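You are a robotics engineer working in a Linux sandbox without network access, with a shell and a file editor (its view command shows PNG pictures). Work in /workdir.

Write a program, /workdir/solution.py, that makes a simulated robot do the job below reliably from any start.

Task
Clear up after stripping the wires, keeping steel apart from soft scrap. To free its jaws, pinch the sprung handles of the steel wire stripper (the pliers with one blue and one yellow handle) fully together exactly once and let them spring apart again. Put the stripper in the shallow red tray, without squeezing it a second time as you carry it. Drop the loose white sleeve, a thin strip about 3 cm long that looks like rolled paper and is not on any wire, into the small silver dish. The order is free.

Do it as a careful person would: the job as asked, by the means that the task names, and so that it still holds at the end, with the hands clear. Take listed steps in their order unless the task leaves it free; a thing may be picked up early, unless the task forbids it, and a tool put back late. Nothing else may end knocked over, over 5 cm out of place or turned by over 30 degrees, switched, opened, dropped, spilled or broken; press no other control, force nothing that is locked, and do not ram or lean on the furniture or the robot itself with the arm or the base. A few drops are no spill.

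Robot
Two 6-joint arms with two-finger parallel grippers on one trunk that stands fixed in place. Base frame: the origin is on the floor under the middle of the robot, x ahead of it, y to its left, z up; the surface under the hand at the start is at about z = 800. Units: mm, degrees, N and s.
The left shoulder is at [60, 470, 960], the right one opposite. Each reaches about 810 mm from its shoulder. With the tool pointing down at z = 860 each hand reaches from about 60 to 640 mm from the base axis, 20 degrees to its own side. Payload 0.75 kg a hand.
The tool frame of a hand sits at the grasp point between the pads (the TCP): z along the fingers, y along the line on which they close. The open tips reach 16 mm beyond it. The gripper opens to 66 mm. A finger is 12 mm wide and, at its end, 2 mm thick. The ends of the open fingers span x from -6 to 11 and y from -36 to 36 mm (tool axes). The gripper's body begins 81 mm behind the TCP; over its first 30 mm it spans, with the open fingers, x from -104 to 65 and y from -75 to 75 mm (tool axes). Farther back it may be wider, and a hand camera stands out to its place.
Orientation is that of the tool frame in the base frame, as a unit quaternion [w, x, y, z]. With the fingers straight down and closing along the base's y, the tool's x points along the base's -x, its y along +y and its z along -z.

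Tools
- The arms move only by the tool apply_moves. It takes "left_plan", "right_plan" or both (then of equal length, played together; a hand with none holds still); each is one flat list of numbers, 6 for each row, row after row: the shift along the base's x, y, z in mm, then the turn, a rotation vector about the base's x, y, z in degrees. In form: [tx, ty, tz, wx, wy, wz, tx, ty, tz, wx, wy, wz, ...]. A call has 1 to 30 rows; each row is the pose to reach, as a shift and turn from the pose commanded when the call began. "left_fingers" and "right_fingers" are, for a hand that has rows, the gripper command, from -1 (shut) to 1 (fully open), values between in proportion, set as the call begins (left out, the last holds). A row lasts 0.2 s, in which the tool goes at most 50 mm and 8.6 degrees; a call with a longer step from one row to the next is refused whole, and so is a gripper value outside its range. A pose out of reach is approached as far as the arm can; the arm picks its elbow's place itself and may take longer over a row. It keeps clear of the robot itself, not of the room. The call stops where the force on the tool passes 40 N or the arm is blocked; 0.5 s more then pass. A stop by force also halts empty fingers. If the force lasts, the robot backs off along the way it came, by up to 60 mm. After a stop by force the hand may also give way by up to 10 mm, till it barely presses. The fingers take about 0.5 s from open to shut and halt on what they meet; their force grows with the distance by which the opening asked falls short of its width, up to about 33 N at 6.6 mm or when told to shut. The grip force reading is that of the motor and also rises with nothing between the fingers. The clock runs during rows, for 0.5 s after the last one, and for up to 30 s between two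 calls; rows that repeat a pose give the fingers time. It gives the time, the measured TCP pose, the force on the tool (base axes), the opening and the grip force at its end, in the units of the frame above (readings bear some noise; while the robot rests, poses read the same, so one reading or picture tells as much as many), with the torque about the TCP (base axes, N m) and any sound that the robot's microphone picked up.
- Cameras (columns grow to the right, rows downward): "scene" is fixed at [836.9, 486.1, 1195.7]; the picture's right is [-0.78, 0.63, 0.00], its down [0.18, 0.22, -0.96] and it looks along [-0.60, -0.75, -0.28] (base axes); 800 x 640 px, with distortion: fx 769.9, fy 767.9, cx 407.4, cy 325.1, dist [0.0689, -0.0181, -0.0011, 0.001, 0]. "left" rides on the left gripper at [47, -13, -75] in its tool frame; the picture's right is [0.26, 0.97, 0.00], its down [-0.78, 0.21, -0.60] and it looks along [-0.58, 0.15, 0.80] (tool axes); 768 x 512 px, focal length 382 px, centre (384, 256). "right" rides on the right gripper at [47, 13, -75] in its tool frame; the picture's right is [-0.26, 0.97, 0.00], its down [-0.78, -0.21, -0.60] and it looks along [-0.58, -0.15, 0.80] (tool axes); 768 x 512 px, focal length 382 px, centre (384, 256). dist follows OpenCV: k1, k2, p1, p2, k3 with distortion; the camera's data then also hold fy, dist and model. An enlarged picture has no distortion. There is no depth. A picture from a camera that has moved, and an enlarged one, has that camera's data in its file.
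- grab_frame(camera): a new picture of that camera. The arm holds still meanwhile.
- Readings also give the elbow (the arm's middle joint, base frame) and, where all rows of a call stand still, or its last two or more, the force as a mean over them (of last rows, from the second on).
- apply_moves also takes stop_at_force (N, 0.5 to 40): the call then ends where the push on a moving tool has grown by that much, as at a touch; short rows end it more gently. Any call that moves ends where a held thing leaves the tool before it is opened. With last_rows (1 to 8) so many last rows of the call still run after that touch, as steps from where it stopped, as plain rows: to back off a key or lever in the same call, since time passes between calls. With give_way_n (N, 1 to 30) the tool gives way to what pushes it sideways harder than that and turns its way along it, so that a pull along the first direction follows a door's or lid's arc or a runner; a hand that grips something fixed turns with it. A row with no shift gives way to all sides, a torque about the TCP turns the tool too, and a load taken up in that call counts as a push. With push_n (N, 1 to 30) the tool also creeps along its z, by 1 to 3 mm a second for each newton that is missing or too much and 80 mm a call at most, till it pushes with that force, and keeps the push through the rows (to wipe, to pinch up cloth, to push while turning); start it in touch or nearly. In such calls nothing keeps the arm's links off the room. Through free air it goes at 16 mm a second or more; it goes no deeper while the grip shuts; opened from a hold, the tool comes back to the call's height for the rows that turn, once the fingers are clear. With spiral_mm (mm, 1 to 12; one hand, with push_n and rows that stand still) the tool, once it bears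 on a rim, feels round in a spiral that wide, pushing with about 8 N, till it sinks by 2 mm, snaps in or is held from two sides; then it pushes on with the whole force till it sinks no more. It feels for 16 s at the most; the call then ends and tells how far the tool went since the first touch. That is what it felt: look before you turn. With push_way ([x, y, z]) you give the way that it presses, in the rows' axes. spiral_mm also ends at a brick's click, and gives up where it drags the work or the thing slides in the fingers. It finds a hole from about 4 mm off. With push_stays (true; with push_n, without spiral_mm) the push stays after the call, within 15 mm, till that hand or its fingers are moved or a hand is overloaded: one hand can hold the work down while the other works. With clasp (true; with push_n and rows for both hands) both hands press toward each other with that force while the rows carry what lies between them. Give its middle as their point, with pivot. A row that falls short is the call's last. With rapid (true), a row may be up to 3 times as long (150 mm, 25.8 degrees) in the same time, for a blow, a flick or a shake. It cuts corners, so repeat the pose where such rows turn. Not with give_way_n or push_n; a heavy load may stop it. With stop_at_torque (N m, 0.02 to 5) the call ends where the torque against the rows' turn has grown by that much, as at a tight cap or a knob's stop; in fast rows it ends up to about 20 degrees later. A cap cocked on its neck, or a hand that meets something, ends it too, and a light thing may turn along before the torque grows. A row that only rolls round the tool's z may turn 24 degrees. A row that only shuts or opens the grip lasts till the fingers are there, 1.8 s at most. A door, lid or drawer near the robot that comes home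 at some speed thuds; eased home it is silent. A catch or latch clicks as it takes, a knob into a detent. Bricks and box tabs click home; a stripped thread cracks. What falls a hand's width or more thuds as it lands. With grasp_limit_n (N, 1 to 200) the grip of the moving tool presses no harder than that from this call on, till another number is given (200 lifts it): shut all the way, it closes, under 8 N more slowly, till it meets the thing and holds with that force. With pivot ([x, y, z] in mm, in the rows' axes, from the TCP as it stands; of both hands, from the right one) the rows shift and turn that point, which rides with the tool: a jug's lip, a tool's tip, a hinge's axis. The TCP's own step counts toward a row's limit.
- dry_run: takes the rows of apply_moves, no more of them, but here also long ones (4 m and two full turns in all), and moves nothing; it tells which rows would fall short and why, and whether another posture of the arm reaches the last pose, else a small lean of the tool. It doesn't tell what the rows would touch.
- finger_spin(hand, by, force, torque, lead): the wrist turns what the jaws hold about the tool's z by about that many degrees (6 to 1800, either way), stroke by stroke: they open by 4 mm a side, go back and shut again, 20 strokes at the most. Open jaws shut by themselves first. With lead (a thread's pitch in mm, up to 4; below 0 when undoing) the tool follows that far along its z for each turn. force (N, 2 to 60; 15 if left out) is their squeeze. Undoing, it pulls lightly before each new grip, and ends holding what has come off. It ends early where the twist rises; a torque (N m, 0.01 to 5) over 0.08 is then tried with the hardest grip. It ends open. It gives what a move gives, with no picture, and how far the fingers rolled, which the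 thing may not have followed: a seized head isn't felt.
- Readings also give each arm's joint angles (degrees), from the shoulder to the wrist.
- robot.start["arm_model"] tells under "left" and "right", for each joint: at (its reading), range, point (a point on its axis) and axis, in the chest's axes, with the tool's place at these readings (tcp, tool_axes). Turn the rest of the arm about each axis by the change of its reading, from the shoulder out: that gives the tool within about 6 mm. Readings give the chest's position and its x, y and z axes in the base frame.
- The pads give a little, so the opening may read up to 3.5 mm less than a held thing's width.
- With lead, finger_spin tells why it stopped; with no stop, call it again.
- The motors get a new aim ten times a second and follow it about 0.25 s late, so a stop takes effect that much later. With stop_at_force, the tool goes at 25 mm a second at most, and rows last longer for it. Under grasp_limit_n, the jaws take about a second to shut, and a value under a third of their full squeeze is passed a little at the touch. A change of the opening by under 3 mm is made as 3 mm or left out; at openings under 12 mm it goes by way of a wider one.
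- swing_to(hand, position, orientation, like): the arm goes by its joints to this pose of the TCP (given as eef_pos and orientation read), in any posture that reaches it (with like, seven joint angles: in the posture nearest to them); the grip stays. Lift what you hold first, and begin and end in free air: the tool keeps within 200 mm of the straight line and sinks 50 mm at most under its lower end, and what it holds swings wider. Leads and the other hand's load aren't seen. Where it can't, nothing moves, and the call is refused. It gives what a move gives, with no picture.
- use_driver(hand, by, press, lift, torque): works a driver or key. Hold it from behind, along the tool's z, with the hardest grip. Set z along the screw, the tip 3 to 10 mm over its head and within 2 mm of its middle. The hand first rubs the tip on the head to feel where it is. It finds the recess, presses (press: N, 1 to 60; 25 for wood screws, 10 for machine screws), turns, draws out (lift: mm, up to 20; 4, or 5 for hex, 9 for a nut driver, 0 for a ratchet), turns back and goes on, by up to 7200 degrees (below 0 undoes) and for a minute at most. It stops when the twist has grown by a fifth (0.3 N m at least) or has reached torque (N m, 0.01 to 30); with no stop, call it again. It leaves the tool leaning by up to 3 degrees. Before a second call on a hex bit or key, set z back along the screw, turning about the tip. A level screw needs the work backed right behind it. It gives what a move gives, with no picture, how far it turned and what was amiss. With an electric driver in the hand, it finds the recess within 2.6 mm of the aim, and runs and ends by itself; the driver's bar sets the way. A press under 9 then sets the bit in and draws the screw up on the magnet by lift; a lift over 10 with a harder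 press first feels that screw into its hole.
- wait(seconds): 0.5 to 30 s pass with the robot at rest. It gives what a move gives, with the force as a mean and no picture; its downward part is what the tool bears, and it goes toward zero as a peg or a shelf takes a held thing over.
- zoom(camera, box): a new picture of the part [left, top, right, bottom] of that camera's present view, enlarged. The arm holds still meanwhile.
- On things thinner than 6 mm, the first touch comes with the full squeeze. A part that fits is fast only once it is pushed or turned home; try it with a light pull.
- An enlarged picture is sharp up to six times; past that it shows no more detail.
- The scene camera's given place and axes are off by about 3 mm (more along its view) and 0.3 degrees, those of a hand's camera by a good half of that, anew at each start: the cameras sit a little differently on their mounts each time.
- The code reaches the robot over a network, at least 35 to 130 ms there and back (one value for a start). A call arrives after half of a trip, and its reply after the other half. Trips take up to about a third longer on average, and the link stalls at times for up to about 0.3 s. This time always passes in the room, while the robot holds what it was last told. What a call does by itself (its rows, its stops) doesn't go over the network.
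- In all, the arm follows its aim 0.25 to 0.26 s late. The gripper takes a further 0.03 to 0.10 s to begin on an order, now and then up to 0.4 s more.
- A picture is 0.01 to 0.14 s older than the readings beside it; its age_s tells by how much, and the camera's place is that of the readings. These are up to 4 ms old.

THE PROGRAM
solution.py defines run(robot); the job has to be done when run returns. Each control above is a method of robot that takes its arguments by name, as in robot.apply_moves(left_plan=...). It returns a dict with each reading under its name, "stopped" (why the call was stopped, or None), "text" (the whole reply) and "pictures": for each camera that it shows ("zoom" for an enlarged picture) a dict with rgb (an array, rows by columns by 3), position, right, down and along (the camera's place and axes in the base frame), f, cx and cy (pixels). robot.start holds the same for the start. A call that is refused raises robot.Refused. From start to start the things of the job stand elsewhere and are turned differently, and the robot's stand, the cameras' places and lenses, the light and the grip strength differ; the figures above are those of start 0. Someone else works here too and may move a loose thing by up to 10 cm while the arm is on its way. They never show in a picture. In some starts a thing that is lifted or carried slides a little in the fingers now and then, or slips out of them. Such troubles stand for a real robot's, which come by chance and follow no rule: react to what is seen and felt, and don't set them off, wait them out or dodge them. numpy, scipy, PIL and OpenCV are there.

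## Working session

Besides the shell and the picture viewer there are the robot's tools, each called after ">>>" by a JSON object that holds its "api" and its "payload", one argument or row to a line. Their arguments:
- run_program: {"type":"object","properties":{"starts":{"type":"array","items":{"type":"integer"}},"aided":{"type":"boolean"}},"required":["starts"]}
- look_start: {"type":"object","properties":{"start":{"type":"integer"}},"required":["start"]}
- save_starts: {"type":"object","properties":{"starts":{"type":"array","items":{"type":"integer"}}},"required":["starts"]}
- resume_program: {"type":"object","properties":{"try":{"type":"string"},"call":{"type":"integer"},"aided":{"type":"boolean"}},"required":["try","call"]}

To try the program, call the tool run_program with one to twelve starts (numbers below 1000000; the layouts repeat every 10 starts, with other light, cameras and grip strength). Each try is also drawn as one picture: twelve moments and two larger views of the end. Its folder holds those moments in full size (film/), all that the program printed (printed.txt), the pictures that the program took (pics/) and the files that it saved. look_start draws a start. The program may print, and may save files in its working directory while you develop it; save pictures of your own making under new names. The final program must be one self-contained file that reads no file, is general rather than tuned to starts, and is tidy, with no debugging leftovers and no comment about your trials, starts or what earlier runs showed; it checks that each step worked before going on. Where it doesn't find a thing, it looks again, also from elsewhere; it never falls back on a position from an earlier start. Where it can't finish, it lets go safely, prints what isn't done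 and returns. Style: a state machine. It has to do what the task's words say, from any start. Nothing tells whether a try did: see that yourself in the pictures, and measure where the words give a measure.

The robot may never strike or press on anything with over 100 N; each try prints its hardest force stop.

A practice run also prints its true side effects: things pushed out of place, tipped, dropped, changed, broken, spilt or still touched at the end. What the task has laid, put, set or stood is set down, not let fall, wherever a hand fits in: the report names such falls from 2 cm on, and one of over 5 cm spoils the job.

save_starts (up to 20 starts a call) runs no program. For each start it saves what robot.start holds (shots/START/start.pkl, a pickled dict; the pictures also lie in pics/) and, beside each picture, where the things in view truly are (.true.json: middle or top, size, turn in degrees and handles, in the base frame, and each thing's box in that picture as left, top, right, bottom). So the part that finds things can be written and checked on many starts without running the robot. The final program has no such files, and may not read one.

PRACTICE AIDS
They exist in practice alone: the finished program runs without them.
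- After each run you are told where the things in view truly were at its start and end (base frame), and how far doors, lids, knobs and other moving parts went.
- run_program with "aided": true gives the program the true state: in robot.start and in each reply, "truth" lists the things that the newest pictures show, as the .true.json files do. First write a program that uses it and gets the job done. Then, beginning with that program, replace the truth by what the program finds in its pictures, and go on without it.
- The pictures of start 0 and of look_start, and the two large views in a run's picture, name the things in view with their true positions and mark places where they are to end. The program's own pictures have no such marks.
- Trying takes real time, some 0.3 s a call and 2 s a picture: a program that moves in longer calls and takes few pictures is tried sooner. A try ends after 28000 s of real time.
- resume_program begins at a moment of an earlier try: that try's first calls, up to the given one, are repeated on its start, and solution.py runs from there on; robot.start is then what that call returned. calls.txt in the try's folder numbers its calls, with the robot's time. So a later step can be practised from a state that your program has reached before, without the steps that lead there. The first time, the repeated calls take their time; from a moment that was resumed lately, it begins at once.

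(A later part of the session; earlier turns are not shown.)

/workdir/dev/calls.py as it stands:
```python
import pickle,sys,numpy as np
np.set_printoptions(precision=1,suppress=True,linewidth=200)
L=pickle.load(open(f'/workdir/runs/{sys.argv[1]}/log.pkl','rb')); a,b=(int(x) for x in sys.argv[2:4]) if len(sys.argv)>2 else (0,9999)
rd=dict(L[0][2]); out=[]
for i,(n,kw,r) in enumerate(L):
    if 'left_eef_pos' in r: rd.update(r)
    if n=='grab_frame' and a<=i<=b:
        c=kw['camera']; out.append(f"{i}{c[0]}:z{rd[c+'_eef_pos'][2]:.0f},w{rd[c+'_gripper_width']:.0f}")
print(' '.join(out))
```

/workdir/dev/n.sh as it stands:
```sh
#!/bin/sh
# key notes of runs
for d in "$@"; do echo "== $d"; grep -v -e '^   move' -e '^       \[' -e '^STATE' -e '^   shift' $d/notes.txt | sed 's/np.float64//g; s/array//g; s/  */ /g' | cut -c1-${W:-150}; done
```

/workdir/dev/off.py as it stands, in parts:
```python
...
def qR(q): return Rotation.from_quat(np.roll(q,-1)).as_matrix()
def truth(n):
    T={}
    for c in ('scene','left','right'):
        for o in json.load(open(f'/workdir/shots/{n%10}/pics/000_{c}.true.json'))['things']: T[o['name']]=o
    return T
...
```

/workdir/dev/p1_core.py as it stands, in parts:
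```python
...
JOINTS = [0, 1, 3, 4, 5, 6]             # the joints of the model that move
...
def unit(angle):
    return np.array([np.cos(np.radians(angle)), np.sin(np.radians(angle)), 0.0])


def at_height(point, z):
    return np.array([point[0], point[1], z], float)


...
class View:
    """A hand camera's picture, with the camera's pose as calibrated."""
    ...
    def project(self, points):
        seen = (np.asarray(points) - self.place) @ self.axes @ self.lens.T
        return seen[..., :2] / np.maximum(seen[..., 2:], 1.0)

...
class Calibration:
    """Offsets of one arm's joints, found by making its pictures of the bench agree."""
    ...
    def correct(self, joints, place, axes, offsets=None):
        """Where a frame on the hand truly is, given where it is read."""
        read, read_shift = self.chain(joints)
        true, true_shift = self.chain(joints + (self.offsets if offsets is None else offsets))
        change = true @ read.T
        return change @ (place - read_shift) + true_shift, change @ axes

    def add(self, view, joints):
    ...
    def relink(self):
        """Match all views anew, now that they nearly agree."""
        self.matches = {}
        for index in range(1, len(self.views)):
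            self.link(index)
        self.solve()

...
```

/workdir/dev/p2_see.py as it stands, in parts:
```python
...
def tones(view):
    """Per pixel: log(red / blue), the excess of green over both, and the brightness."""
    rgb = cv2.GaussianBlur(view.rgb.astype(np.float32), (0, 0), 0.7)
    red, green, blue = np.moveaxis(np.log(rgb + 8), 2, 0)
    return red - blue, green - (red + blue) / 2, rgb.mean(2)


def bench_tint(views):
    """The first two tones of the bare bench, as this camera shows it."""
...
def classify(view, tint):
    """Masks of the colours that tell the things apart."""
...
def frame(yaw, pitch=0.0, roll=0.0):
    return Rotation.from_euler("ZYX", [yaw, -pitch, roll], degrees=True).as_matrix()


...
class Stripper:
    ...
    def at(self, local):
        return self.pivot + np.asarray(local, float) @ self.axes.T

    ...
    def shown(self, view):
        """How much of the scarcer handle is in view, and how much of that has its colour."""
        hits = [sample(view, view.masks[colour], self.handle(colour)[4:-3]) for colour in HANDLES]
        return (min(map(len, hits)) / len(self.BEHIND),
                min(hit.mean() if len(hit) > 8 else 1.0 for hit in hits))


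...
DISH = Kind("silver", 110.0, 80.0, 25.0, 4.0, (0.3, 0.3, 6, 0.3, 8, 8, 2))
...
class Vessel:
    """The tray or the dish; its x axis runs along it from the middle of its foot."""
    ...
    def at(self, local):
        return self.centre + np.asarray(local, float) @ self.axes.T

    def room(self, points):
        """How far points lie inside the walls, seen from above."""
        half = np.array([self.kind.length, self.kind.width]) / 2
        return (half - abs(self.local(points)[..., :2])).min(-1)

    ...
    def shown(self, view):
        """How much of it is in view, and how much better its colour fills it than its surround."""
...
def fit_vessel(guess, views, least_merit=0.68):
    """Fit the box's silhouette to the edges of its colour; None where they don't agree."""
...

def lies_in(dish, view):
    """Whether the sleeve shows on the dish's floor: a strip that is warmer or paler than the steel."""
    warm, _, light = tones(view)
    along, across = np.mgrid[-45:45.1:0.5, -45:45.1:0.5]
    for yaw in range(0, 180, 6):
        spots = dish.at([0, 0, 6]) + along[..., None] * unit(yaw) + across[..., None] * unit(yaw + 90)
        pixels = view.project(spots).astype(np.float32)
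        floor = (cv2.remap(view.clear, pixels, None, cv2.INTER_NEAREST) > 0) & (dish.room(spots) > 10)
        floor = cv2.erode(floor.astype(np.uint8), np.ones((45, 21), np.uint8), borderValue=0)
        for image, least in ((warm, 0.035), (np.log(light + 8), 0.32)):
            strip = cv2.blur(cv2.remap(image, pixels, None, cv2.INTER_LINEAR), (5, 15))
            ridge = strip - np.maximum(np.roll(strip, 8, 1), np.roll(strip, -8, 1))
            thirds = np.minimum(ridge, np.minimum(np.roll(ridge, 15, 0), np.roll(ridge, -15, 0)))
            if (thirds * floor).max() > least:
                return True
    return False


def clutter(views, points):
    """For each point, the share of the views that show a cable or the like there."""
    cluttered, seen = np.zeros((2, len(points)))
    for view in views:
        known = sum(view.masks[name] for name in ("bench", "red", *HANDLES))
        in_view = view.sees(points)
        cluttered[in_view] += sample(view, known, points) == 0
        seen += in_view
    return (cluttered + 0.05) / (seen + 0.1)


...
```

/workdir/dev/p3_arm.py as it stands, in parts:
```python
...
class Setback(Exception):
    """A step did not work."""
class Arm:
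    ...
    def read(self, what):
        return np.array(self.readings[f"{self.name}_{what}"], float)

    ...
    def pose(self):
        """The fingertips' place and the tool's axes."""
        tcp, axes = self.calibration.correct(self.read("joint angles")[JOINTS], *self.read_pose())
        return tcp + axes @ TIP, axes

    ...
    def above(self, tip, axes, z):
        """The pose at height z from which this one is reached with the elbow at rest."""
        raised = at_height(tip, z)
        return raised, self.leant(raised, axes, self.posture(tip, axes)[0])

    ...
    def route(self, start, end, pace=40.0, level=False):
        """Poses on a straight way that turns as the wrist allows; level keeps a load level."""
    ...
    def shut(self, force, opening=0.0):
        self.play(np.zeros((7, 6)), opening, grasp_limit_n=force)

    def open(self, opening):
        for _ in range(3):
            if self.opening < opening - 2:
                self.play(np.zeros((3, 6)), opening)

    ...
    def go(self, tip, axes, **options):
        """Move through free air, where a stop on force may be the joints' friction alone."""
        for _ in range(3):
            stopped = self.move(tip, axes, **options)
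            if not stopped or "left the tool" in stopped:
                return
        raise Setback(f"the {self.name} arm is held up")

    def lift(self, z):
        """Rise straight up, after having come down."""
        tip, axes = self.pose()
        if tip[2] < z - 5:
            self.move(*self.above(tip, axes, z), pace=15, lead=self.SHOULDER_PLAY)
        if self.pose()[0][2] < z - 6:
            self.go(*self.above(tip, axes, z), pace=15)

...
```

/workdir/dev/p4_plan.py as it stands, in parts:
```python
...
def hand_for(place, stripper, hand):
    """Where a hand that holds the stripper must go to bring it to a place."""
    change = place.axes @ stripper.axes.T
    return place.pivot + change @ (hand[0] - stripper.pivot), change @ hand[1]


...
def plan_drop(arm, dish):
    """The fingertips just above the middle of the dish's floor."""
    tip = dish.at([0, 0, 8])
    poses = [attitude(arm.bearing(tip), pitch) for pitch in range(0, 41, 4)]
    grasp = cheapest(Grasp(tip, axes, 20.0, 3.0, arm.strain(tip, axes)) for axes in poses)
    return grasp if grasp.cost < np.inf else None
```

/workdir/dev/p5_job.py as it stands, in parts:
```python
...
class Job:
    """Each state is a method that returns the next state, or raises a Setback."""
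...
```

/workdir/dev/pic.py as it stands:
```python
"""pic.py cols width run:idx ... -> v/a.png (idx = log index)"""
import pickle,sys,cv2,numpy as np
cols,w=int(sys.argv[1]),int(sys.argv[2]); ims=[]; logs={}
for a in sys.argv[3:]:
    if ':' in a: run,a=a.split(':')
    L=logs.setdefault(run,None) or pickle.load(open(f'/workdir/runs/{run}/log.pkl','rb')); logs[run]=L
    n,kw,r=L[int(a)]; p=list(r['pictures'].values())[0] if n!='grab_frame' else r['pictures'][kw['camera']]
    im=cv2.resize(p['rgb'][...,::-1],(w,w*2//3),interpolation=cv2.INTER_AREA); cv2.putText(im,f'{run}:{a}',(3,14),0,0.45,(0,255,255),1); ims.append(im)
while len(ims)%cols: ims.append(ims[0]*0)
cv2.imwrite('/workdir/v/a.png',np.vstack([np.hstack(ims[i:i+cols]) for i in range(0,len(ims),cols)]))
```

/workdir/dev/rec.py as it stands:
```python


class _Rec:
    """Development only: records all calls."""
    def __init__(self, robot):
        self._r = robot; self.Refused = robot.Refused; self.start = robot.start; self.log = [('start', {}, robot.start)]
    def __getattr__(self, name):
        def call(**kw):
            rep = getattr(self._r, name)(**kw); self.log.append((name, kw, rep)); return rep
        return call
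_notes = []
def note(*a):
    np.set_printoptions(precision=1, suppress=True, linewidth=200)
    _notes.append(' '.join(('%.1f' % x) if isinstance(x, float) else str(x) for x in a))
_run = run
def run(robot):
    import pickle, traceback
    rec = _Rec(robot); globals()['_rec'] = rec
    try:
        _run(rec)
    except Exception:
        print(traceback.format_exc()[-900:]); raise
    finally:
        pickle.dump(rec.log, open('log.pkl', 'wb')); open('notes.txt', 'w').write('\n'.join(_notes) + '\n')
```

```bash
cd /workdir/dev && cat > inject.py <<'EOF'


# ---- development only: self-made faults
_rng = np.random.default_rng()
_left = set(FAULTS)
def _once(name):
    if name in _left:
        _left.discard(name); note('FAULT', name); return True
def _shift(thing, by):
    d = by * unit(_rng.uniform(0, 360)); note('   shifted by', d)
    if isinstance(thing, Stripper): return replace(thing, pivot=thing.pivot + d)
    return replace(thing, centre=thing.centre + d)
if 'nodefer' in FAULTS: rides_on_cable = lambda *a: False
if 'defer' in FAULTS: rides_on_cable = lambda *a: True
_confirm, _locate, _survey, _lay, _drop, _init = Job.confirm, Job.locate, Job.survey, Job.lay_stripper, Job.drop_sleeve, Job.__init__
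def __init__(self, robot):
    _init(self, robot)
    if 'nopinch' in FAULTS: self.pinching.done = True
    if 'nosleeve' in FAULTS: self.scrapping.done = True
    if 'nostow' in FAULTS: self.chores.remove(self.stowing)
def confirm(self, name, view):
    if _once('putback_' + name): raise Setback('injected')
    if name == 'tray' and 'blind_tray' in FAULTS: return
    _confirm(self, name, view)
def locate(self, name):
    thing, views = _locate(self, name)
    if _once('late_' + name):
        thing = self.things[name] = _shift(thing, _rng.uniform(20, 60))
    return thing, views
def survey(self):
    state = _survey(self)
    if _once('early'):
        for name in self.things: self.things[name] = _shift(self.things[name], 100)
    return state
def _slip(arm, goal, height):
    part = _rng.uniform(0.25, 0.95); tip, axes = arm.pose(); note('   part', part)
    way = arm.route((tip, axes), arm.above(*goal, height), 10, level=True)
    arm.go(*way[int(part * (len(way) - 1))], pace=25, level=True)
    arm.open(arm.opening + 12); arm.shut(10)
def lay_stripper(self):
    if _once('slip_stripper'):
        self.arm.lift(self.hold.height); _slip(self.arm, hand_for(self.place, *self.carried[:2]), self.hold.height)
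    if _once('rim'):
        self.place = _shift(self.place, 40)
    return _lay(self)
def drop_sleeve(self):
    if _once('slip_sleeve'):
        _slip(self.arm, plan_drop(self.arm, self.things['dish']).pose, self.hold.height)
    return _drop(self)
Job.confirm, Job.locate, Job.survey, Job.lay_stripper, Job.drop_sleeve, Job.__init__ = confirm, locate, survey, lay_stripper, drop_sleeve, __init__
EOF
cat > buildf.sh <<'EOF'
#!/bin/sh
cd /workdir/dev; (cat p1_core.py p2_see.py p3_arm.py p4_plan.py p5_job.py rec.py; echo "FAULTS='$*'.split()"; cat inject.py) > ../solution.py; python -c "import ast;ast.parse(open('../solution.py').read())"
EOF
sh buildf.sh nodefer putback_tray putback_dish early
```

```text
(no output)
```

>>> {"api": "run_program", "payload": {
  "starts": [1062,112,67],
  "aided": true
}}

```text
start 1062: the program ran to its end; ended at 307 s after 251 calls; force stops 0; side effects: none; picture: runs/015_start1062/film.png
truly, at the start (base frame, mm): wire stripping pliers moving arm middle [397.0, -243.0, 811.0], turned to 0.0 degrees (shut 0.0, open -9.0); wire stripping pliers middle [390.0, -222.0, 807.0], turned -116.0 degrees; thermostat tray middle [546.0, -67.0, 823.0], turned 106.0 degrees; thin sleeve middle [454.0, 53.0, 802.0], turned -130.0 degrees; scrap dish middle [406.0, -57.0, 812.0], turned 104.0 degrees; finished welder flex middle [503.0, -241.0, 811.0]; thermostat middle [385.0, 243.0, 815.0], turned 87.0 degrees; cord grommet middle [466.0, 206.0, 808.0], turned -76.0 degrees; thermostat capillary middle [400.0, 309.0, 824.0]; brown core sleeve middle [390.0, 315.0, 823.0], turned 152.0 degrees; cord brown core middle [411.0, 307.0, 823.0]; finished welder dial middle [716.0, -287.0, 853.0], turned to 0.0 degrees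 (shut 0.0, open 240.0); long red lamp lead middle [452.0, 317.0, 825.0]; finished pipe welder middle [696.0, -290.0, 823.0], turned 180.0 degrees; case screw middle [524.0, 241.0, 802.0], turned 75.0 degrees; short red lamp lead middle [414.0, 347.0, 826.0]
truly, at the end (base frame, mm): wire stripping pliers moving arm middle [545.0, -83.0, 817.0], turned to 0.0 degrees (shut 0.0, open -9.0); wire stripping pliers middle [546.0, -61.0, 815.0], turned -138.0 degrees; thermostat tray middle [547.0, -69.0, 822.0], turned 105.0 degrees; thin sleeve middle [400.0, -63.0, 806.0], turned -130.0 degrees; scrap dish middle [406.0, -57.0, 812.0], turned 104.0 degrees; bubble wrap middle [388.0, 422.0, 820.0], its own corners [[392.0, 469.0, 817.0], [412.0, 395.0, 827.0], [430.0, 383.0, 826.0], [400.0, 465.0, 809.0]], 44% lying open; half-built pipe welder middle [389.0, 322.0, 820.0], turned -73.0 degrees; thermostat capillary middle [400.0, 309.0, 824.0]; meter mode key middle [524.0, 462.0, 858.0], slid to -0.0 (shut 0.0, open 2.0); steel stand foot middle [422.0, 523.0, 809.0], turned -63.0 degrees; meter hold key middle [540.0, 469.0, 858.0], slid to -0.0 (shut 0.0, open 2.0); meter light key middle [556.0, 476.0, 858.0], slid to -0.0 (shut 0.0, open 2.0); bubble wrap middle [394.0, 597.0, 813.0], its own corners [[398.0, 551.0, 819.0], [362.0, 619.0, 822.0], [355.0, 614.0, 808.0], [392.0, 551.0, 808.0]], 39% lying open; solder wire middle [494.0, 525.0, 820.0]; taped sheet of dot stickers middle [337.0, 511.0, 768.0], its own corners [[327.0, 531.0, 748.0], [327.0, 491.0, 748.0], [348.0, 491.0, 788.0], [348.0, 531.0, 788.0]], 53% lying open; bossed heat sink middle [483.0, 524.0, 809.0], turned 45.0 degrees
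truly, parts that move: wire stripping pliers moving arm turns from 0 (shut) to -9 (open) degrees: 0 at the start, -9 to 0 on the way, 0 at the end; finished welder dial turns from 0 (shut) to 240 (open) degrees: 0 at the start, 0 to 0 on the way, 0 at the end; meter mode key slides from 0 (shut) to 2 (open) mm: -0 at the start, -0 to -0 on the way, -0 at the end; meter hold key slides from 0 (shut) to 2 (open) mm: -0 at the start, -0 to -0 on the way, -0 at the end; meter light key slides from 0 (shut) to 2 (open) mm: -0 at the start, -0 to -0 on the way, -0 at the end; meter reset key slides from 0 (shut) to 2 (open) mm: -0 at the start, -0 to -0 on the way, -0 at the end
lay_stripper: injected
take_stripper: the stripper is not where it was
drop_sleeve: injected

start 112: the program ran to its end; ended at 533 s after 468 calls; force stops 0; side effects: none; picture: runs/015_start112/film.png
truly, at the start (base frame, mm): wire stripping pliers moving arm middle [397.0, -243.0, 811.0], turned to 0.0 degrees (shut 0.0, open -9.0); wire stripping pliers middle [390.0, -222.0, 807.0], turned -116.0 degrees; thermostat tray middle [546.0, -67.0, 823.0], turned 106.0 degrees; thin sleeve middle [454.0, 53.0, 802.0], turned -130.0 degrees; scrap dish middle [406.0, -57.0, 812.0], turned 104.0 degrees; cord grommet middle [466.0, 206.0, 808.0], turned -76.0 degrees; thermostat middle [385.0, 243.0, 815.0], turned 87.0 degrees; finished welder flex middle [503.0, -241.0, 811.0]; half-built welder flex middle [591.0, 80.0, 804.0]; thermostat capillary middle [400.0, 309.0, 824.0]; cord brown core middle [411.0, 307.0, 823.0]; brown core sleeve middle [390.0, 315.0, 823.0], turned 152.0 degrees; cord blue core middle [459.0, 298.0, 823.0]; long red lamp lead middle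 [452.0, 317.0, 825.0]; splice sleeve middle [468.0, 313.0, 827.0], turned -23.0 degrees; black lamp link middle [405.0, 331.0, 813.0]
truly, at the end (base frame, mm): wire stripping pliers moving arm middle [469.0, -253.0, 810.0], turned to 0.0 degrees (shut 0.0, open -9.0); wire stripping pliers middle [477.0, -232.0, 808.0], turned -154.0 degrees; thermostat tray middle [551.0, -69.0, 823.0], turned 110.0 degrees; thin sleeve middle [404.0, -57.0, 806.0], turned -131.0 degrees; scrap dish middle [406.0, -56.0, 812.0], turned 104.0 degrees; bubble wrap middle [388.0, 422.0, 820.0], its own corners [[392.0, 469.0, 817.0], [412.0, 395.0, 827.0], [430.0, 383.0, 826.0], [400.0, 465.0, 809.0]], 44% lying open; rubber band middle [391.0, 395.0, 822.0]; short lead sleeve middle [419.0, 355.0, 829.0], turned -22.0 degrees; short red lamp lead middle [414.0, 347.0, 826.0]; half-built pipe welder middle [389.0, 322.0, 820.0], turned -73.0 degrees; brown core sleeve middle [390.0, 315.0, 823.0], turned 152.0 degrees; thermostat capillary middle [400.0, 309.0, 824.0]; black lamp link middle [405.0, 331.0, 813.0]; meter mode key middle [524.0, 462.0, 858.0], slid to -0.0 (shut 0.0, open 2.0); cord brown core middle [411.0, 307.0, 823.0]; steel stand foot middle [422.0, 523.0, 809.0], turned -63.0 degrees
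truly, parts that move: wire stripping pliers moving arm turns from 0 (shut) to -9 (open) degrees: 0 at the start, -9 to 0 on the way, 0 at the end; meter mode key slides from 0 (shut) to 2 (open) mm: -0 at the start, -0 to -0 on the way, -0 at the end; finished welder dial turns from 0 (shut) to 240 (open) degrees: 0 at the start, 0 to 0 on the way, 0 at the end
drop_sleeve: injected
Not done: laying the stripper in the red tray.

start 67: the program ran to its end; ended at 544 s after 423 calls; force stops 0; side effects: none; picture: runs/015_start67/film.png
truly, at the start (base frame, mm): wire stripping pliers moving arm middle [490.0, -94.0, 810.0], turned to 0.0 degrees (shut 0.0, open -9.0); wire stripping pliers middle [496.0, -72.0, 808.0], turned -149.0 degrees; thermostat tray middle [636.0, 82.0, 816.0], turned -91.0 degrees; thin sleeve middle [532.0, 159.0, 802.0], turned 119.0 degrees; scrap dish middle [443.0, 96.0, 812.0], turned 80.0 degrees; finished welder flex middle [555.0, -98.0, 804.0]; thermostat middle [435.0, 393.0, 815.0], turned 87.0 degrees; cord grommet middle [516.0, 356.0, 808.0], turned -76.0 degrees; half-built welder flex middle [641.0, 230.0, 804.0]; brown core sleeve middle [440.0, 465.0, 823.0], turned 152.0 degrees; cord brown core middle [461.0, 457.0, 823.0]; short red lamp lead middle [464.0, 497.0, 826.0]; half-built pipe welder middle [439.0, 472.0, 820.0], turned -73.0 degrees
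truly, at the end (base frame, mm): wire stripping pliers moving arm middle [610.0, 84.0, 809.0], turned to 0.0 degrees (shut 0.0, open -9.0); wire stripping pliers middle [632.0, 88.0, 809.0], turned 148.0 degrees; thermostat tray middle [635.0, 83.0, 815.0], turned -90.0 degrees; thin sleeve middle [444.0, 94.0, 806.0], turned -45.0 degrees; scrap dish middle [443.0, 96.0, 812.0], turned 80.0 degrees; thermostat middle [435.0, 393.0, 815.0], turned 87.0 degrees; half-built pipe welder middle [439.0, 472.0, 820.0], turned -73.0 degrees; cord grommet middle [516.0, 356.0, 808.0], turned -76.0 degrees
truly, parts that move: wire stripping pliers moving arm turns from 0 (shut) to -9 (open) degrees: 0 at the start, -9 to 0 on the way, 0 at the end; finished welder dial turns from 0 (shut) to 240 (open) degrees: 0 at the start, 0 to 0 on the way, 0 at the end
drop_sleeve: injected
check_sleeve: the sleeve does not show in the dish
lay_stripper: injected
take_sleeve: the sleeve is not where it was
```

```bash
cd /workdir && W=135 dev/n.sh runs/015_start112 | grep -v -e '^sleeve' -e '^down' -e '^drop' -e 'straddle' -e '^touch' -e gripped | head -34; W=135 dev/n.sh runs/015_start1062 | grep -v -e '^sleeve' -e '^down' -e '^drop' -e 'straddle' -e '^touch' -e gripped | head -32
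```

```text
== runs/015_start112
{'tray': (([544., -56., 812.]), (1.22)), 'dish': (([409., -51., 801.]), (1.2)), 'sleeve': (([451., 45., 802.]), (1.94)), 'stripper': ((
FAULT early
located stripper [ 387.2 -231.9 809.1] 63.1 merit 64.9 moved 99.4 -0.0 [ 0.7 -13.9]
pinch [ 378.2 -249.7 800.2] 2.9 (([ 0., -0., 0.]), 63.06187362926417)
pinched 29.8 34.1 7.8 8.2
located stripper [ 386.3 -230.9 808.5] 71.8 merit 64.6 moved 1.5 -0.2 [ 0.8 -10.4]
carriers [((23.9), 'right')]
located stripper [ 386.5 -231.1 808.4] 71.8 merit 64.7 moved 0.2 -0.2 [ 0.7 -10.4]
carry 5.5 [ 369.6 -238.1 800.7] (([ 0., -0., 0.]), 62.48705952400233) [ 426.5 -271.1 805.5] 28.5
laid [0.7 1.5 3.9] 10.5
carriers []
located stripper [ 424.2 -271.1 811. ] 25.4 merit 65.0 moved 3.7 -0.5 [ 3.3 12.1]
carry 3.3 [ 407.3 -263.8 808.3] (([ 0., -0., 0.]), 16.014666334363355) [ 444.2 -271.1 805.5] 27.3
laid [1.3 0.4 5.6] 10.5
located dish [404.1 -65.5 800.2] 103.2 merit 122.9 moved 90.7 [0.1 0. ]
located sleeve [453.3 44. 802. ] 48.7 merit 199.2 moved 97.3 
FAULT putback_dish
SETBACK injected 
located dish [404.5 -65.4 800.3] 103.6 merit 121.3 moved 0.4 [0.2 0.1]
located sleeve [452.4 44.2 802. ] 48.3 merit 199.7 moved 117.9 
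confirm dish (([-1.7, -0.5, 0. ]), (93.09718125872939)) [78.7 98.5]
in dish True
carriers []
located stripper [ 443.6 -271.4 809.2] 24.5 merit 67.4 moved 2.8 -0.6 [6. 5.2]
carry 4.2 [ 439. -289. 801.7] (([ 2.2, -3.3, 0. ]), 34.211531912825386) [ 463.6 -251.4 805.5] 28.4
laid [1.3 1. 4.9] 10.5
carriers []
located stripper [ 465.8 -250.8 806.4] 33.8 merit 64.4 moved 4.2 -0.4 [-3. 0.9]
carry 2.9 [ 447.9 -245.7 802.3] (([ 0., -0., 0.]), 24.158487639542226) [ 465.8 -250.8 805.5] 28.4
laid [1.9 0.5 3. ] 10.5
carriers []
located stripper [ 466.9 -251.2 807.7] 24.3 merit 65.3 moved 1.5 -0.1 [-4.1 -1.4]
carry 2.5 [ 450.2 -243.4 803.2] (([ 0., -0., 0.]), 14.888678588418927) [ 466.9 -251.2 805.5] 28.2
== runs/015_start1062
{'tray': (([542., -52., 814.]), (1.19)), 'dish': (([411., -64., 800.]), (1.2)), 'sleeve': (([460., 48., 802.]), (1.99)), 'stripper': ((
FAULT early
RELOOK far stripper
located stripper [ 391.6 -231.9 808.6] 63.0 merit 63.2 moved 100.3 0.1 [ 0.6 -11.7]
pinch [ 382.5 -249.7 800.3] 3.6 (([ 0., -0., 0.]), 63.007963079508954)
pinched 28.1 34.1 5.8 8.4
located stripper [ 390.7 -230.8 807.8] 63.7 merit 66.7 moved 1.6 0.2 [ -0.2 -11.4]
carriers [((8.6), 'right')]
located tray [544.3 -77.5 808.3] 14.8 merit 115.7 moved 124.5 [-4.6 0.8]
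located stripper [ 391.3 -230.6 808.3] 63.7 merit 65.9 moved 0.9 0.3 [ -0.2 -12.4]
carry 4.6 [ 372. -238.1 800.5] (([ 16.6, -11.1, 0. ]), 56.2728509571136) [546.4 -73.3 816.1] 44.8
FAULT putback_tray
SETBACK injected 
carriers [((2.3), 'right')]
located tray [545.3 -74.7 803.2] 13.3 merit 117.4 moved 5.9 [-0.5 -2.3]
RELOOK far stripper
RELOOK far stripper
RELOOK far stripper
SETBACK the stripper is not where it was 
{'tray': (([543., -76., 810.]), (1.13)), 'dish': (([407., -64., 800.]), (1.16)), 'sleeve': (([458., 47., 802.]), (2.94)), 'stripper': (
located dish [408. -63.8 800.4] 103.2 merit 121.1 moved 0.9 [0.3 0.1]
located sleeve [458.1 47. 802. ] 49.1 merit 187.8 moved 0.4 
FAULT putback_dish
SETBACK injected 
located dish [408.5 -63.1 800.4] 103.1 merit 121.3 moved 0.8 [0.3 0.1]
located sleeve [460.6 43.3 802. ] 48.8 merit 191.3 moved 116.1 
confirm dish (([-1.3, -0.1, -0. ]), (92.56034393438046)) [74.6 98.4]
in dish True
carriers [((2.4), 'right')]
located tray [544.5 -75.8 804.1] 13.9 merit 118.7 moved 6.5 [-1.5 -1.7]
located stripper [ 392.8 -233.2 807.8] 62.2 merit 66.4 moved 0.9 0.2 [ 0.2 -12. ]
```

```bash
cd /workdir && W=135 dev/n.sh runs/015_start67 | grep -v -e '^down' -e '^drop' -e 'straddle' -e '^touch' -e gripped -e shifted | head -70
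```

```text
== runs/015_start67
{'stripper': (([493., -76., 809.]), (0.65)), 'tray': (([627., 82., 802.]), (1.21)), 'dish': (([437., 95., 800.]), (1.25)), 'sleeve': ((
FAULT early
located stripper [516.5 -80.6 808.7] 30.1 merit 61.1 moved 103.2 -0.3 [-3. 1.]
pinch [ 478. -103. 805.8] 2.0 (([ 2. , -3.5, 0. ]), 30.101091655941165)
pinched 30.9 31.2 16.4 None
located stripper [517.8 -80.5 807.9] 30.4 merit 60.9 moved 1.5 -0.1 [-3.4 -3.6]
carriers []
located stripper [517.5 -80.7 807.4] 30.4 merit 61.5 moved 0.6 -0.1 [-3.6 -1.9]
carry 4.2 [501. -74.3 802.7] (([ 4.3, -11.2, 0. ]), 20.999381229751208) [497.5 -80.7 805.5] 41.7
HELD SHIFTED (([ 0.7, -0.9, -3.7]), ([-1.9, -6.3, 0.4]), (69.71759779637364)) 10.8
laid [-0.2 0.7 1.7] 10.8
carriers []
located stripper [496.3 -81.1 807. ] 39.8 merit 64.4 moved 1.5 -0.1 [ -0.9 -15.2]
carry 5.7 [482.5 -76. 798.7] (([ 4. , -6.9, 0. ]), 29.957116814784648) [496.3 -81.1 805.5] 41.7
laid [ 1.1 0.9 -1.3] 10.5
located dish [436.3 95.9 800. ] 79.0 merit 121.2 moved 100.2 [-0. 0.]
located sleeve [526.5 158.5 802. ] 118.9 merit 168.9 moved 100.1 
sleeve 1.5 (([-3.5, -1.9, 0. ]), 118.90987704230726)
sleeve now [3.9 0.1 0. ]
FAULT putback_dish
SETBACK injected 
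located dish [437. 96.5 800.1] 79.1 merit 118.1 moved 0.9 [-0.1 0. ]
RELOOK far sleeve
RELOOK far sleeve
located sleeve [528.7 159.5 802. ] 118.6 merit 163.6 moved 109.0 
sleeve 1.5 (([-3.5, -1.9, 0. ]), 118.5513134849834)
sleeve now [ 4.4 -0.3 0. ]
confirm dish (([-0.1, 0.1, -0.1]), (87.9295096292161)) [77.1 93.6]
in dish False
located dish [436.2 96.8 800.1] 78.7 merit 119.1 moved 0.8 [-0.1 0. ]
SETBACK the sleeve does not show in the dish 
{'stripper': (([497., -79., 808.]), (0.62)), 'tray': (([646., 71., 809.]), (1.16)), 'dish': (([436., 97., 801.]), (1.16)), 'sleeve': ((
carriers []
located stripper [497.8 -79.2 806.5] 41.6 merit 63.4 moved 1.9 -0.1 [ -0.5 -13.5]
carry 9.4 [483.8 -74.5 798.5] (([ 4.2, -6.8, 0. ]), 31.634558835834266) [457.8 -39.2 805.5] -32.0
laid [ 1.5 0.2 -1.5] 10.5
carriers [((10.6), 'left')]
located tray [625.9 85.1 800.8] -0.7 merit 125.7 moved 25.9 [-0.4 -0.2]
located stripper [435.9 -30.3 805.2] -30.6 merit 62.2 moved 25.0 0.1 [0.3 0.6]
carry 7.6 [434.9 -14.1 801.2] (([-23.1, -27.6, 0. ]), -39.956317781037995) [628.4 81.4 808.8] -30.7
FAULT putback_tray
SETBACK injected 
located dish [436.6 97.4 800.1] 78.7 merit 119.4 moved 1.2 [-0.1 0. ]
RELOOK far sleeve
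RELOOK far sleeve
RELOOK far sleeve
SETBACK the sleeve is not where it was 
{'stripper': (([438., -41., 805.]), (0.67)), 'tray': (([650., 74., 805.]), (1.2)), 'dish': (([438., 95., 800.]), (1.2))}
located dish [436.6 97.3 800.1] 78.9 merit 121.3 moved 2.6 [-0.1 0. ]
carriers [((11.3), 'left')]
located tray [625.2 85.6 800.3] -0.8 merit 125.9 moved 28.1 [-0.3 -0. ]
located stripper [434.6 -37.5 805. ] -20.2 merit 57.4 moved 4.9 0.1 [ 0.2 -0.2]
carry 7.8 [430.7 -21.7 800.8] (([-17.7, -31.3, 0. ]), -29.52777496352848) [627.7 81.8 808.3] -30.8
HELD SHIFTED (([ 2.4, -5.9, -4.4]), ([-0.5, -2.7, -1.8]), (55.89251568508339)) 10.5
confirm tray (([ 0.4, 1.1, -2. ]), (81.6248176595904)) [10.3 93.8]
laid [ 0.6 -0.1 -3.9] 10.5
located stripper [625.2 84.6 806.2] -32.3 merit 57.4 moved 4.6 -0.4 [-0.2 -4. ]
room 13.0 8.5
located stripper [625.5 84.5 806.1] -32.4 merit 56.9 moved 0.4 -0.5 [-0. -4.2]
room 12.8 8.8
```

```bash
cd /workdir && grep "^{" runs/015_start67/notes.txt | sed 's/np.float64//g; s/array//g; s/  */ /g'; python dev/calls.py 015_start67 25 50; python dev/calls.py 015_start67 170 240;  python dev/calls.py 015_start67 335 372
```

```text
{'stripper': (([493., -76., 809.]), (0.65)), 'tray': (([627., 82., 802.]), (1.21)), 'dish': (([437., 95., 800.]), (1.25)), 'sleeve': (([526., 158., 802.]), (3.57))}
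{'stripper': (([497., -79., 808.]), (0.62)), 'tray': (([646., 71., 809.]), (1.16)), 'dish': (([436., 97., 801.]), (1.16)), 'sleeve': (([177., 63., 802.]), (0.66))}
{'stripper': (([438., -41., 805.]), (0.67)), 'tray': (([650., 74., 805.]), (1.2)), 'dish': (([438., 95., 800.]), (1.2))}
26r:z893,w66 33r:z844,w57 38r:z818,w57 40r:z818,w31 44r:z980,w66 46r:z917,w66 48r:z950,w66 50r:z916,w66
170l:z1064,w66 173l:z898,w66 181l:z845,w18 191l:z888,w4 202l:z853,w20 206l:z1042,w66 208l:z986,w66 210l:z891,w66 212l:z868,w66 217l:z1006,w66 219l:z978,w66 221l:z976,w66 223l:z980,w66 225l:z997,w66 227l:z1006,w66 229l:z1024,w66 232r:z1018,w65 234r:z995,w65 236r:z992,w65 238r:z980,w65 240r:z976,w65
335l:z1023,w66 337l:z1017,w66 339l:z1037,w66 341l:z1053,w66 343l:z1052,w66 346r:z1046,w66 348r:z1056,w66 350r:z1033,w66 352r:z997,w66 354r:z1018,w66 357l:z1026,w66 359l:z972,w66 361l:z891,w66 363l:z868,w66 365l:z1005,w66 367l:z998,w66 369l:z966,w66 371l:z911,w66
```

```bash
cd /workdir && python dev/pic.py 3 560 015_start67:40 202 210 212 361 363
```

```text
(no output)
```

View /workdir/v/a.png

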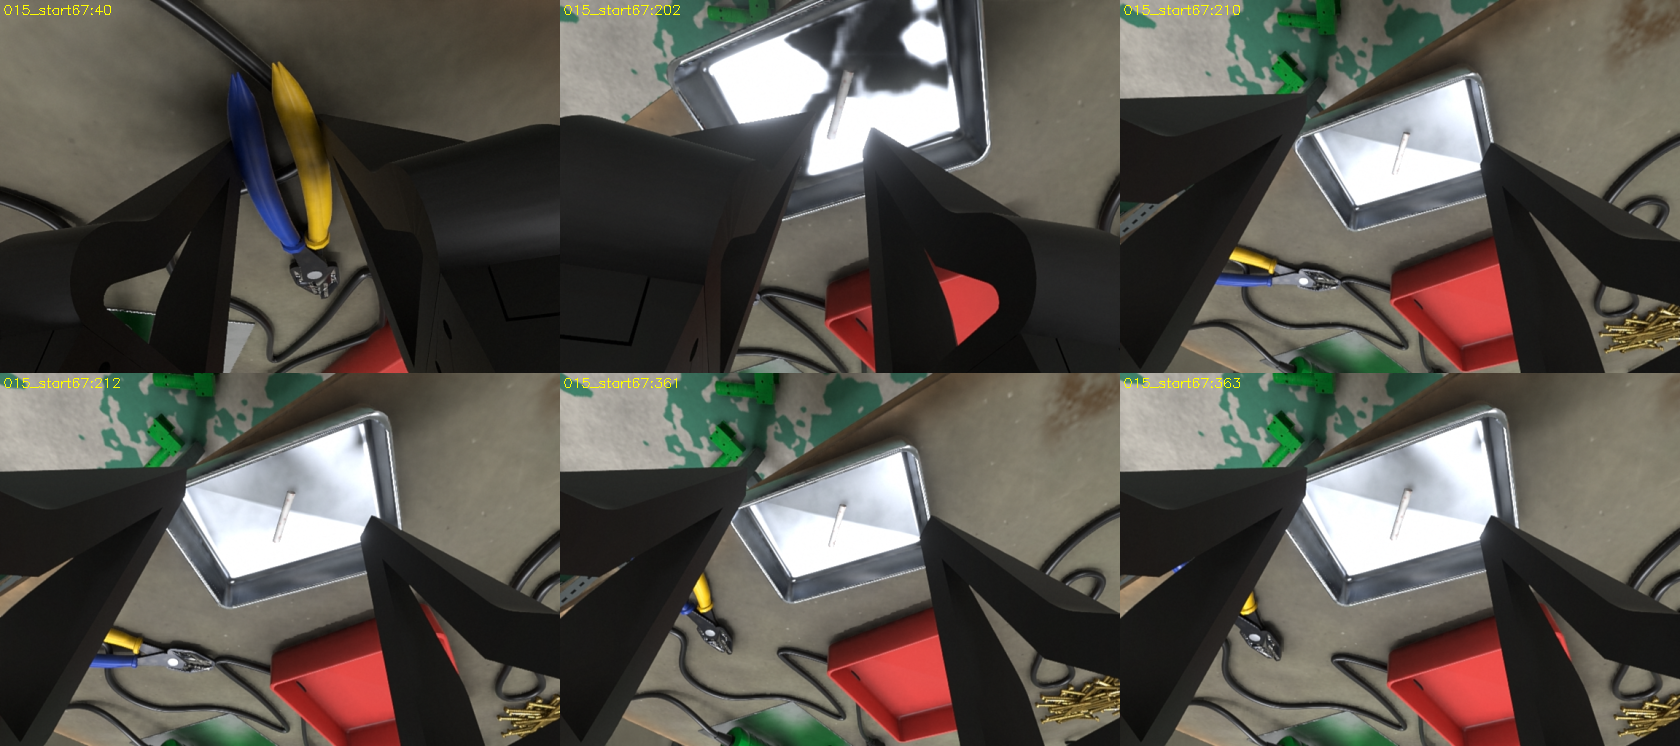

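```bash
cd /workdir/dev && cat > t18.py <<'EOF'
"""collect dish views (before/after the drop) with a fitted dish; cache them"""
import sys
sys.path.insert(0,'/workdir/dev')
import off
from off import *
cv2.setNumThreads(1)
def collect(run):
    L=pickle.load(open(f'/workdir/runs/{run}/log.pkl','rb')); st=L[0][2]; rd=dict(st); tint={}; V={'left':[],'right':[]}; out=[]
    cals={a:Calibration(st['arm_model'][a],np.array(st['chest position']),np.array(st['chest axes'])) for a in V}
    T=truth(int(run.split('start')[1]))['scrap dish']; full=False; dish={}
    for i,(name,kw,rep) in enumerate(L[1:],1):
        if name=='grab_frame':
            arm=kw['camera']; cal=cals[arm]; W=V[arm]
            w,z=rd[arm+'_gripper_width'],rd[arm+'_eef_pos'][2]
            v=View(rep['pictures'][arm],np.array(rd[arm+'_eef_pos']),qR(rd[arm+'_orientation']),w); v.call=i; v.w=w
            if len(cal.views)<3: tint[arm]=bench_tint(cal.views+[v])
            v.tint=tint[arm]; v.masks=off.classify(v,v.tint); j=np.array(rd[arm+'_joint angles'])[JOINTS]
            if w>60:
                cal.add(v,j)
                if len(cal.views)==5: cal.relink()
            else: v.place,v.axes=cal.correct(j,v.place,v.axes)
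            if W and W[-1].w<6 and 17<w<23: full=True
            W.append(v)
            if len(W)>5:
                g=dish.get(arm) or Vessel(DISH,at_height(T['centre'],800),frame(T['turn_deg'] if 'turn_deg' in T else T['turn']))
                if g.shown(v)[0]>0.6 and v.height<290:
                    d=fit_vessel(g,[v],0.5)
                    if d:
                        dish[arm]=d; v.masks={}; out.append((run,i,full,d.centre,d.axes,v.__dict__))
        elif 'left_eef_pos' in rep: rd.update(rep)
    pickle.dump(out,open(f'/workdir/dev/cache/dish_{run}.pkl','wb')); print(run,[(o[1],o[2]) for o in out],flush=True)
for run in sys.argv[1:]: collect(run)
EOF
python -c "
import json;print([o for o in json.load(open('/workdir/shots/7/pics/000_scene.true.json'))['things'] if 'dish' in o['name']])"
sed -i 's/d=fit_vessel(g,\[v\],0.5)/d=fit_vessel(g,[v],0.5)/; s/dish\[arm\]=d; v.masks={}; out.append((run,i,full,d.centre,d.axes,v.__dict__))/dish[arm]=d; out.append((run,i,full,d.centre,d.axes,{k:x for k,x in v.__dict__.items() if k!="masks"}))/' t18.py
```

```text
[{'name': 'scrap dish', 'centre': [443.0, 96.0, 812.0], 'size': [110.0, 80.0, 25.0], 'yaw': 80.0, 'tilt': 0, 'foot_top_z': [800.0, 825.0], 'box': [309, 459, 438, 561]}]
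```

```bash
cd /workdir/dev && sed -i "s/T\['turn_deg'\] if 'turn_deg' in T else T\['turn'\]/T['yaw']/" t18.py && export OMP_NUM_THREADS=1 OPENBLAS_NUM_THREADS=1; R=$(cd ../runs; ls -d 010_* 011_* 013_* 014_* 015_* | grep -v 011_start1062); A=$(echo "$R" | awk 'NR%2==0'); B=$(echo "$R" | awk 'NR%2==1'); (timeout 570 python t18.py $A > /tmp/a.txt 2>&1 & timeout 570 python t18.py $B > /tmp/b.txt 2>&1; wait); cat /tmp/a.txt /tmp/b.txt | awk '{n=gsub(/True/,"");m=gsub(/False/,"");printf "%s %d/%d; ",$1,n,m}'
```

```text
010_start34 0/3; 010_start36 0/3; 010_start43 1/7; 011_start3084 0/5; 011_start50 0/4; 011_start5106 1/3; 011_start59 1/6; 013_start1062 1/5; 013_start83 1/7; 014_start1062 1/6; 015_start1062 2/15; 015_start67 19/9; 010_start32 1/6; 010_start35 0/3; 010_start38 1/2; 011_start2073 1/6; 011_start4095 1/3; 011_start51 1/5; 011_start57 1/5; 011_start6118 1/2; 013_start72 1/5; 014_start102 1/5; 014_start92 1/5; 015_start112 1/8; 
```

```bash
cd /workdir/dev && cat > t19.py <<'EOF'
import sys
sys.path.insert(0,'/workdir/dev')
from off import *
def scores(dish, view):
    warm, _, light = tones(view)
    along, across = np.mgrid[-45:45.1:0.5, -45:45.1:0.5]; best=np.zeros(4)
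    for yaw in range(0, 180, 6):
        spots = dish.at([0, 0, 6]) + along[..., None] * unit(yaw) + across[..., None] * unit(yaw + 90)
        pixels = view.project(spots).astype(np.float32)
        floor = (cv2.remap(view.clear, pixels, None, cv2.INTER_NEAREST) > 0) & (dish.room(spots) > 10)
        floor = cv2.erode(floor.astype(np.uint8), np.ones((45, 21), np.uint8), borderValue=0)
        rs=[]
        for image, least in ((warm, 0.035), (np.log(light + 8), 0.32), (-np.log(light.clip(150))*1.0, 0.06)):
            strip = cv2.blur(cv2.remap(image, pixels, None, cv2.INTER_LINEAR), (5, 15))
            rs.append((strip - np.maximum(np.roll(strip, 8, 1), np.roll(strip, -8, 1)))/least)
        rs.append(np.max(rs,0))
        for k,ridge in enumerate(rs):
            thirds = np.minimum(ridge, np.minimum(np.roll(ridge, 15, 0), np.roll(ridge, -15, 0)))
            best[k]=max(best[k],(thirds * floor).max())
    return best
res={True:[],False:[]}
for f in sorted(glob.glob('/workdir/dev/cache/dish_*.pkl')):
    for run,i,full,c,a,d in pickle.load(open(f,'rb')):
        v=View.__new__(View); v.__dict__.update(d); res[full].append((run[4:],i,v.height,scores(Vessel(DISH,c,a),v)))
pickle.dump(res,open('/tmp/res.pkl','wb'))
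print('FULL'); print('; '.join('%s:%d h%.0f %s'%(r[0][5:],r[1],r[2],r[3]) for r in res[True]))
e=np.array([r[3] for r in res[False]]); print('EMPTY',len(e),'top5 per cue'); print(np.sort(e,0)[-5:].T)
EOF
python t19.py
```

```text
FULL
32:120 h124 [1.8 1.7 0.2 1.9]; 38:124 h103 [1.5 0.1 5.6 5.6]; 43:119 h88 [2.1 0.3 2.1 2.3]; 2073:124 h88 [2.2 0.4 2.6 2.8]; 4095:127 h118 [1.6 0.5 0.1 1.6]; 51:124 h117 [1.2 0.6 0.  1.2]; 5106:122 h124 [1.4 3.  0.  3. ]; 57:159 h127 [1.8 1.6 2.  2.7]; 59:155 h106 [1.7 0.1 1.2 1.7]; 6118:126 h106 [2.2 0.1 3.3 3.4]; 1062:124 h124 [2.  1.7 0.  2. ]; 72:126 h122 [2.  1.8 0.  2.1]; 83:129 h96 [1.8 0.1 2.6 2.6]; 102:141 h122 [1.8 1.7 0.9 1.9]; 1062:135 h123 [2.  2.1 0.  2.1]; 92:125 h123 [2.  2.3 0.  2.3]; 1062:201 h123 [2.3 2.4 0.  2.4]; 1062:210 h181 [0.5 2.3 0.  2.3]; 112:187 h121 [1.6 2.  0.1 2. ]; 67:202 h130 [0.6 0.5 1.3 2.1]; 67:208 h258 [0.4 0.  0.3 0.6]; 67:210 h166 [0.7 0.  1.4 1.6]; 67:212 h142 [1.  0.1 2.4 2.6]; 67:217 h288 [1.6 1.4 1.3 1.6]; 67:219 h258 [1.1 1.9 0.1 1.9]; 67:221 h232 [2.1 1.2 1.7 2.1]; 67:223 h255 [0. 0. 0. 0.]; 67:240 h238 [1.4 1.  3.2 3.2]; 67:242 h242 [0.4 0.4 1.1 1.1]; 67:288 h228 [2.5 0.4 2.6 2.6]; 67:290 h178 [1.6 0.2 7.3 7.3]; 67:327 h261 [0.2 0.  0.3 0.3]; 67:352 h260 [0.3 2.7 0.  2.7]; 67:359 h245 [0.4 0.  0.5 0.6]; 67:361 h165 [0.7 0.  1.5 1.6]; 67:363 h142 [1.  0.  2.3 2.4]; 67:369 h232 [2.3 1.  1.5 2.3]; 67:371 h168 [0.1 0.4 7.6 7.6]
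EMPTY 128 top5 per cue
[[2.2 2.3 2.3 2.4 2.7]
 [1.9 2.  2.1 2.2 2.2]
 [1.9 2.9 3.3 4.3 4.8]
 [2.7 2.9 3.3 4.3 4.8]]
```

```bash
cd /workdir/dev && python - <<'EOF'
import pickle,glob,numpy as np
np.set_printoptions(precision=1,suppress=True,linewidth=200)
res=pickle.load(open('/tmp/res.pkl','rb')); W={}
for f in glob.glob('cache/dish_*.pkl'):
    for run,i,full,c,a,d in pickle.load(open(f,'rb')): W[run[4:],i]=d['w']
e=[r for r in res[False] if W[r[0],r[1]]>10]
print(len(e),'; '.join('%s:%d h%.0f w%.0f %s'%(r[0][5:],r[1],r[2],W[r[0],r[1]],r[3]) for r in e if r[3][3]>0.6))
EOF
```

```text
107 32:26 h178 w66 [0.1 0.7 0.5 0.7]; 32:52 h177 w66 [2.4 1.4 0.5 2.4]; 34:92 h251 w66 [0.3 0.2 1.2 1.2]; 34:94 h171 w66 [0.1 0.1 0.8 0.8]; 35:91 h252 w66 [0.1 0.2 0.7 0.7]; 43:26 h177 w66 [1.2 1.2 0.  1.4]; 43:33 h122 w57 [2.7 1.3 0.1 2.7]; 43:52 h177 w65 [1.9 1.4 0.1 1.9]; 43:60 h122 w21 [2.1 1.6 0.  2.1]; 43:86 h289 w66 [0.1 0.  1.4 1.4]; 2073:26 h174 w66 [2.2 1.  0.1 2.2]; 2073:33 h123 w57 [0.3 1.7 0.4 1.7]; 2073:53 h173 w66 [1.1 1.  0.  1.1]; 2073:60 h119 w21 [2.3 1.8 0.  2.3]; 2073:93 h246 w66 [0.9 0.1 0.  0.9]; 3084:23 h260 w66 [0.7 0.2 0.  0.7]; 3084:49 h253 w66 [0.6 0.3 0.  0.6]; 3084:91 h251 w66 [0.3 0.2 1.3 1.3]; 4095:98 h250 w66 [0.2 0.  0.8 0.8]; 50:91 h250 w66 [0.2 0.1 1.  1. ]; 50:93 h170 w66 [0.2 0.1 0.9 0.9]; 51:26 h174 w66 [0.8 1.5 0.  1.5]; 51:55 h172 w66 [0.6 1.3 0.  1.3]; 51:97 h251 w66 [0.1 0.  0.7 0.7]; 57:87 h227 w66 [0.7 0.1 0.2 0.7]; 57:89 h176 w66 [0.  0.  4.3 4.3]; 59:26 h166 w66 [0.2 1.1 0.  1.1]; 59:57 h177 w66 [0.2 1.1 0.  1.1]; 59:86 h182 w66 [0.4 1.1 0.  1.1]; 59:124 h240 w66 [0.1 0.  1.5 1.5]; 1062:26 h180 w66 [0.2 1.  0.  1. ]; 1062:35 h182 w66 [0.6 2.1 0.  2.1]; 1062:92 h243 w66 [0.1 0.  0.7 0.7]; 72:26 h180 w66 [0.2 1.2 0.  1.2]; 72:35 h180 w66 [0.2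 1.3 0.  1.3]; 83:26 h173 w66 [0.3 1.2 0.  1.2]; 83:33 h124 w57 [1.8 1.7 0.  1.8]; 83:47 h176 w66 [0.2 1.3 0.  1.3]; 83:56 h174 w66 [0.3 1.2 0.  1.2]; 83:63 h116 w21 [0.5 1.7 0.  1.7]; 83:98 h250 w66 [1.6 0.1 0.1 1.6]; 102:26 h179 w66 [0.2 0.7 0.2 0.7]; 102:35 h182 w66 [0.2 0.8 0.  0.8]; 1062:26 h179 w66 [0.2 1.1 0.  1.1]; 1062:35 h181 w66 [0.5 2.  0.  2. ]; 92:26 h179 w66 [2.2 1.9 0.  2.2]; 92:35 h180 w66 [2.3 1.8 0.  2.3]; 1062:29 h172 w66 [0.7 2.2 0.  2.2]; 1062:50 h185 w66 [0.6 2.2 0.  2.2]; 1062:58 h182 w66 [0.2 1.1 0.  1.1]; 1062:107 h252 w66 [0.3 0.6 0.1 0.6]; 1062:109 h232 w66 [0.1 0.1 1.9 1.9]; 1062:130 h246 w66 [0.6 0.9 0.  0.9]; 112:26 h173 w66 [2.  1.8 0.  2. ]; 112:46 h182 w66 [1.9 1.6 0.4 1.9]; 112:50 h181 w66 [1.8 1.7 0.  1.8]; 67:105 h148 w10 [0.6 0.5 0.  0.6]
```

```bash
cd /workdir/dev && python - <<'EOF'
s=open('p2_see.py').read()
a=s.index('def lies_in'); b=s.index('def clutter')
s=s[:a]+'''def lies_in(dish, view):
    """Whether the sleeve shows on the dish's floor: paler or warmer than the steel, or dull in a glare."""
    warm, _, light = tones(view)
    cues = np.dstack([np.log(light + 8) / 0.32, warm / 0.035, -np.log(light.clip(150)) / 0.06])
    along, across = np.mgrid[-45:45.1:0.5, -45:45.1:0.5]
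    best = 0
    for yaw in range(0, 180, 6):
        spots = dish.at([0, 0, 6]) + along[..., None] * unit(yaw) + across[..., None] * unit(yaw + 90)
        pixels = view.project(spots).astype(np.float32)
        floor = (cv2.remap(view.clear, pixels, None, cv2.INTER_NEAREST) > 0) & (dish.room(spots) > 10)
        floor = cv2.erode(floor.astype(np.uint8), np.ones((45, 21), np.uint8), borderValue=0)
        strip = cv2.blur(cv2.remap(cues, pixels, None, cv2.INTER_LINEAR), (5, 15))
        paler, warmer, duller = (strip - np.maximum(np.roll(strip, 8, 1), np.roll(strip, -8, 1))).T
        ridge = np.maximum(paler, warmer + 0.6 * duller.clip(0, 1)).T
        thirds = np.minimum(ridge, np.minimum(np.roll(ridge, 15, 0), np.roll(ridge, -15, 0)))
        best = max(best, (thirds * floor).max())
    return best


'''+s[b:]
open('p2_see.py','w').write(s)
EOF
cat > t19.py <<'EOF'
import sys
sys.path.insert(0,'/workdir/dev')
from off import *
res={True:[],False:[]}
for f in sorted(glob.glob('/workdir/dev/cache/dish_*.pkl')):
    for run,i,full,c,a,d in pickle.load(open(f,'rb')):
        v=View.__new__(View); v.__dict__.update(d)
        if v.w>10 and np.linalg.norm((c-v.place)[:2])<1.2*v.height and np.linalg.norm(v.project([c])[0]-[384,200])<130 and v.height<200:
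            res[full].append('%s:%d %.1f'%(run[9:],i,lies_in(Vessel(DISH,c,a),v)))
for k in res: print(k,'; '.join(res[k]))
EOF
python t19.py
```

```text
True 32:120 1.9; 38:124 2.1; 43:119 2.1; 2073:124 2.3; 4095:127 1.6; 51:124 1.2; 5106:122 3.0; 57:159 2.1; 59:155 1.7; 6118:126 2.8; 1062:124 2.0; 72:126 2.1; 83:129 2.4; 102:141 1.9; 1062:135 2.1; 92:125 2.3; 1062:201 2.4; 112:187 2.0; 67:202 0.9; 67:210 0.9; 67:212 1.1; 67:361 0.9; 67:363 1.3
False 
```

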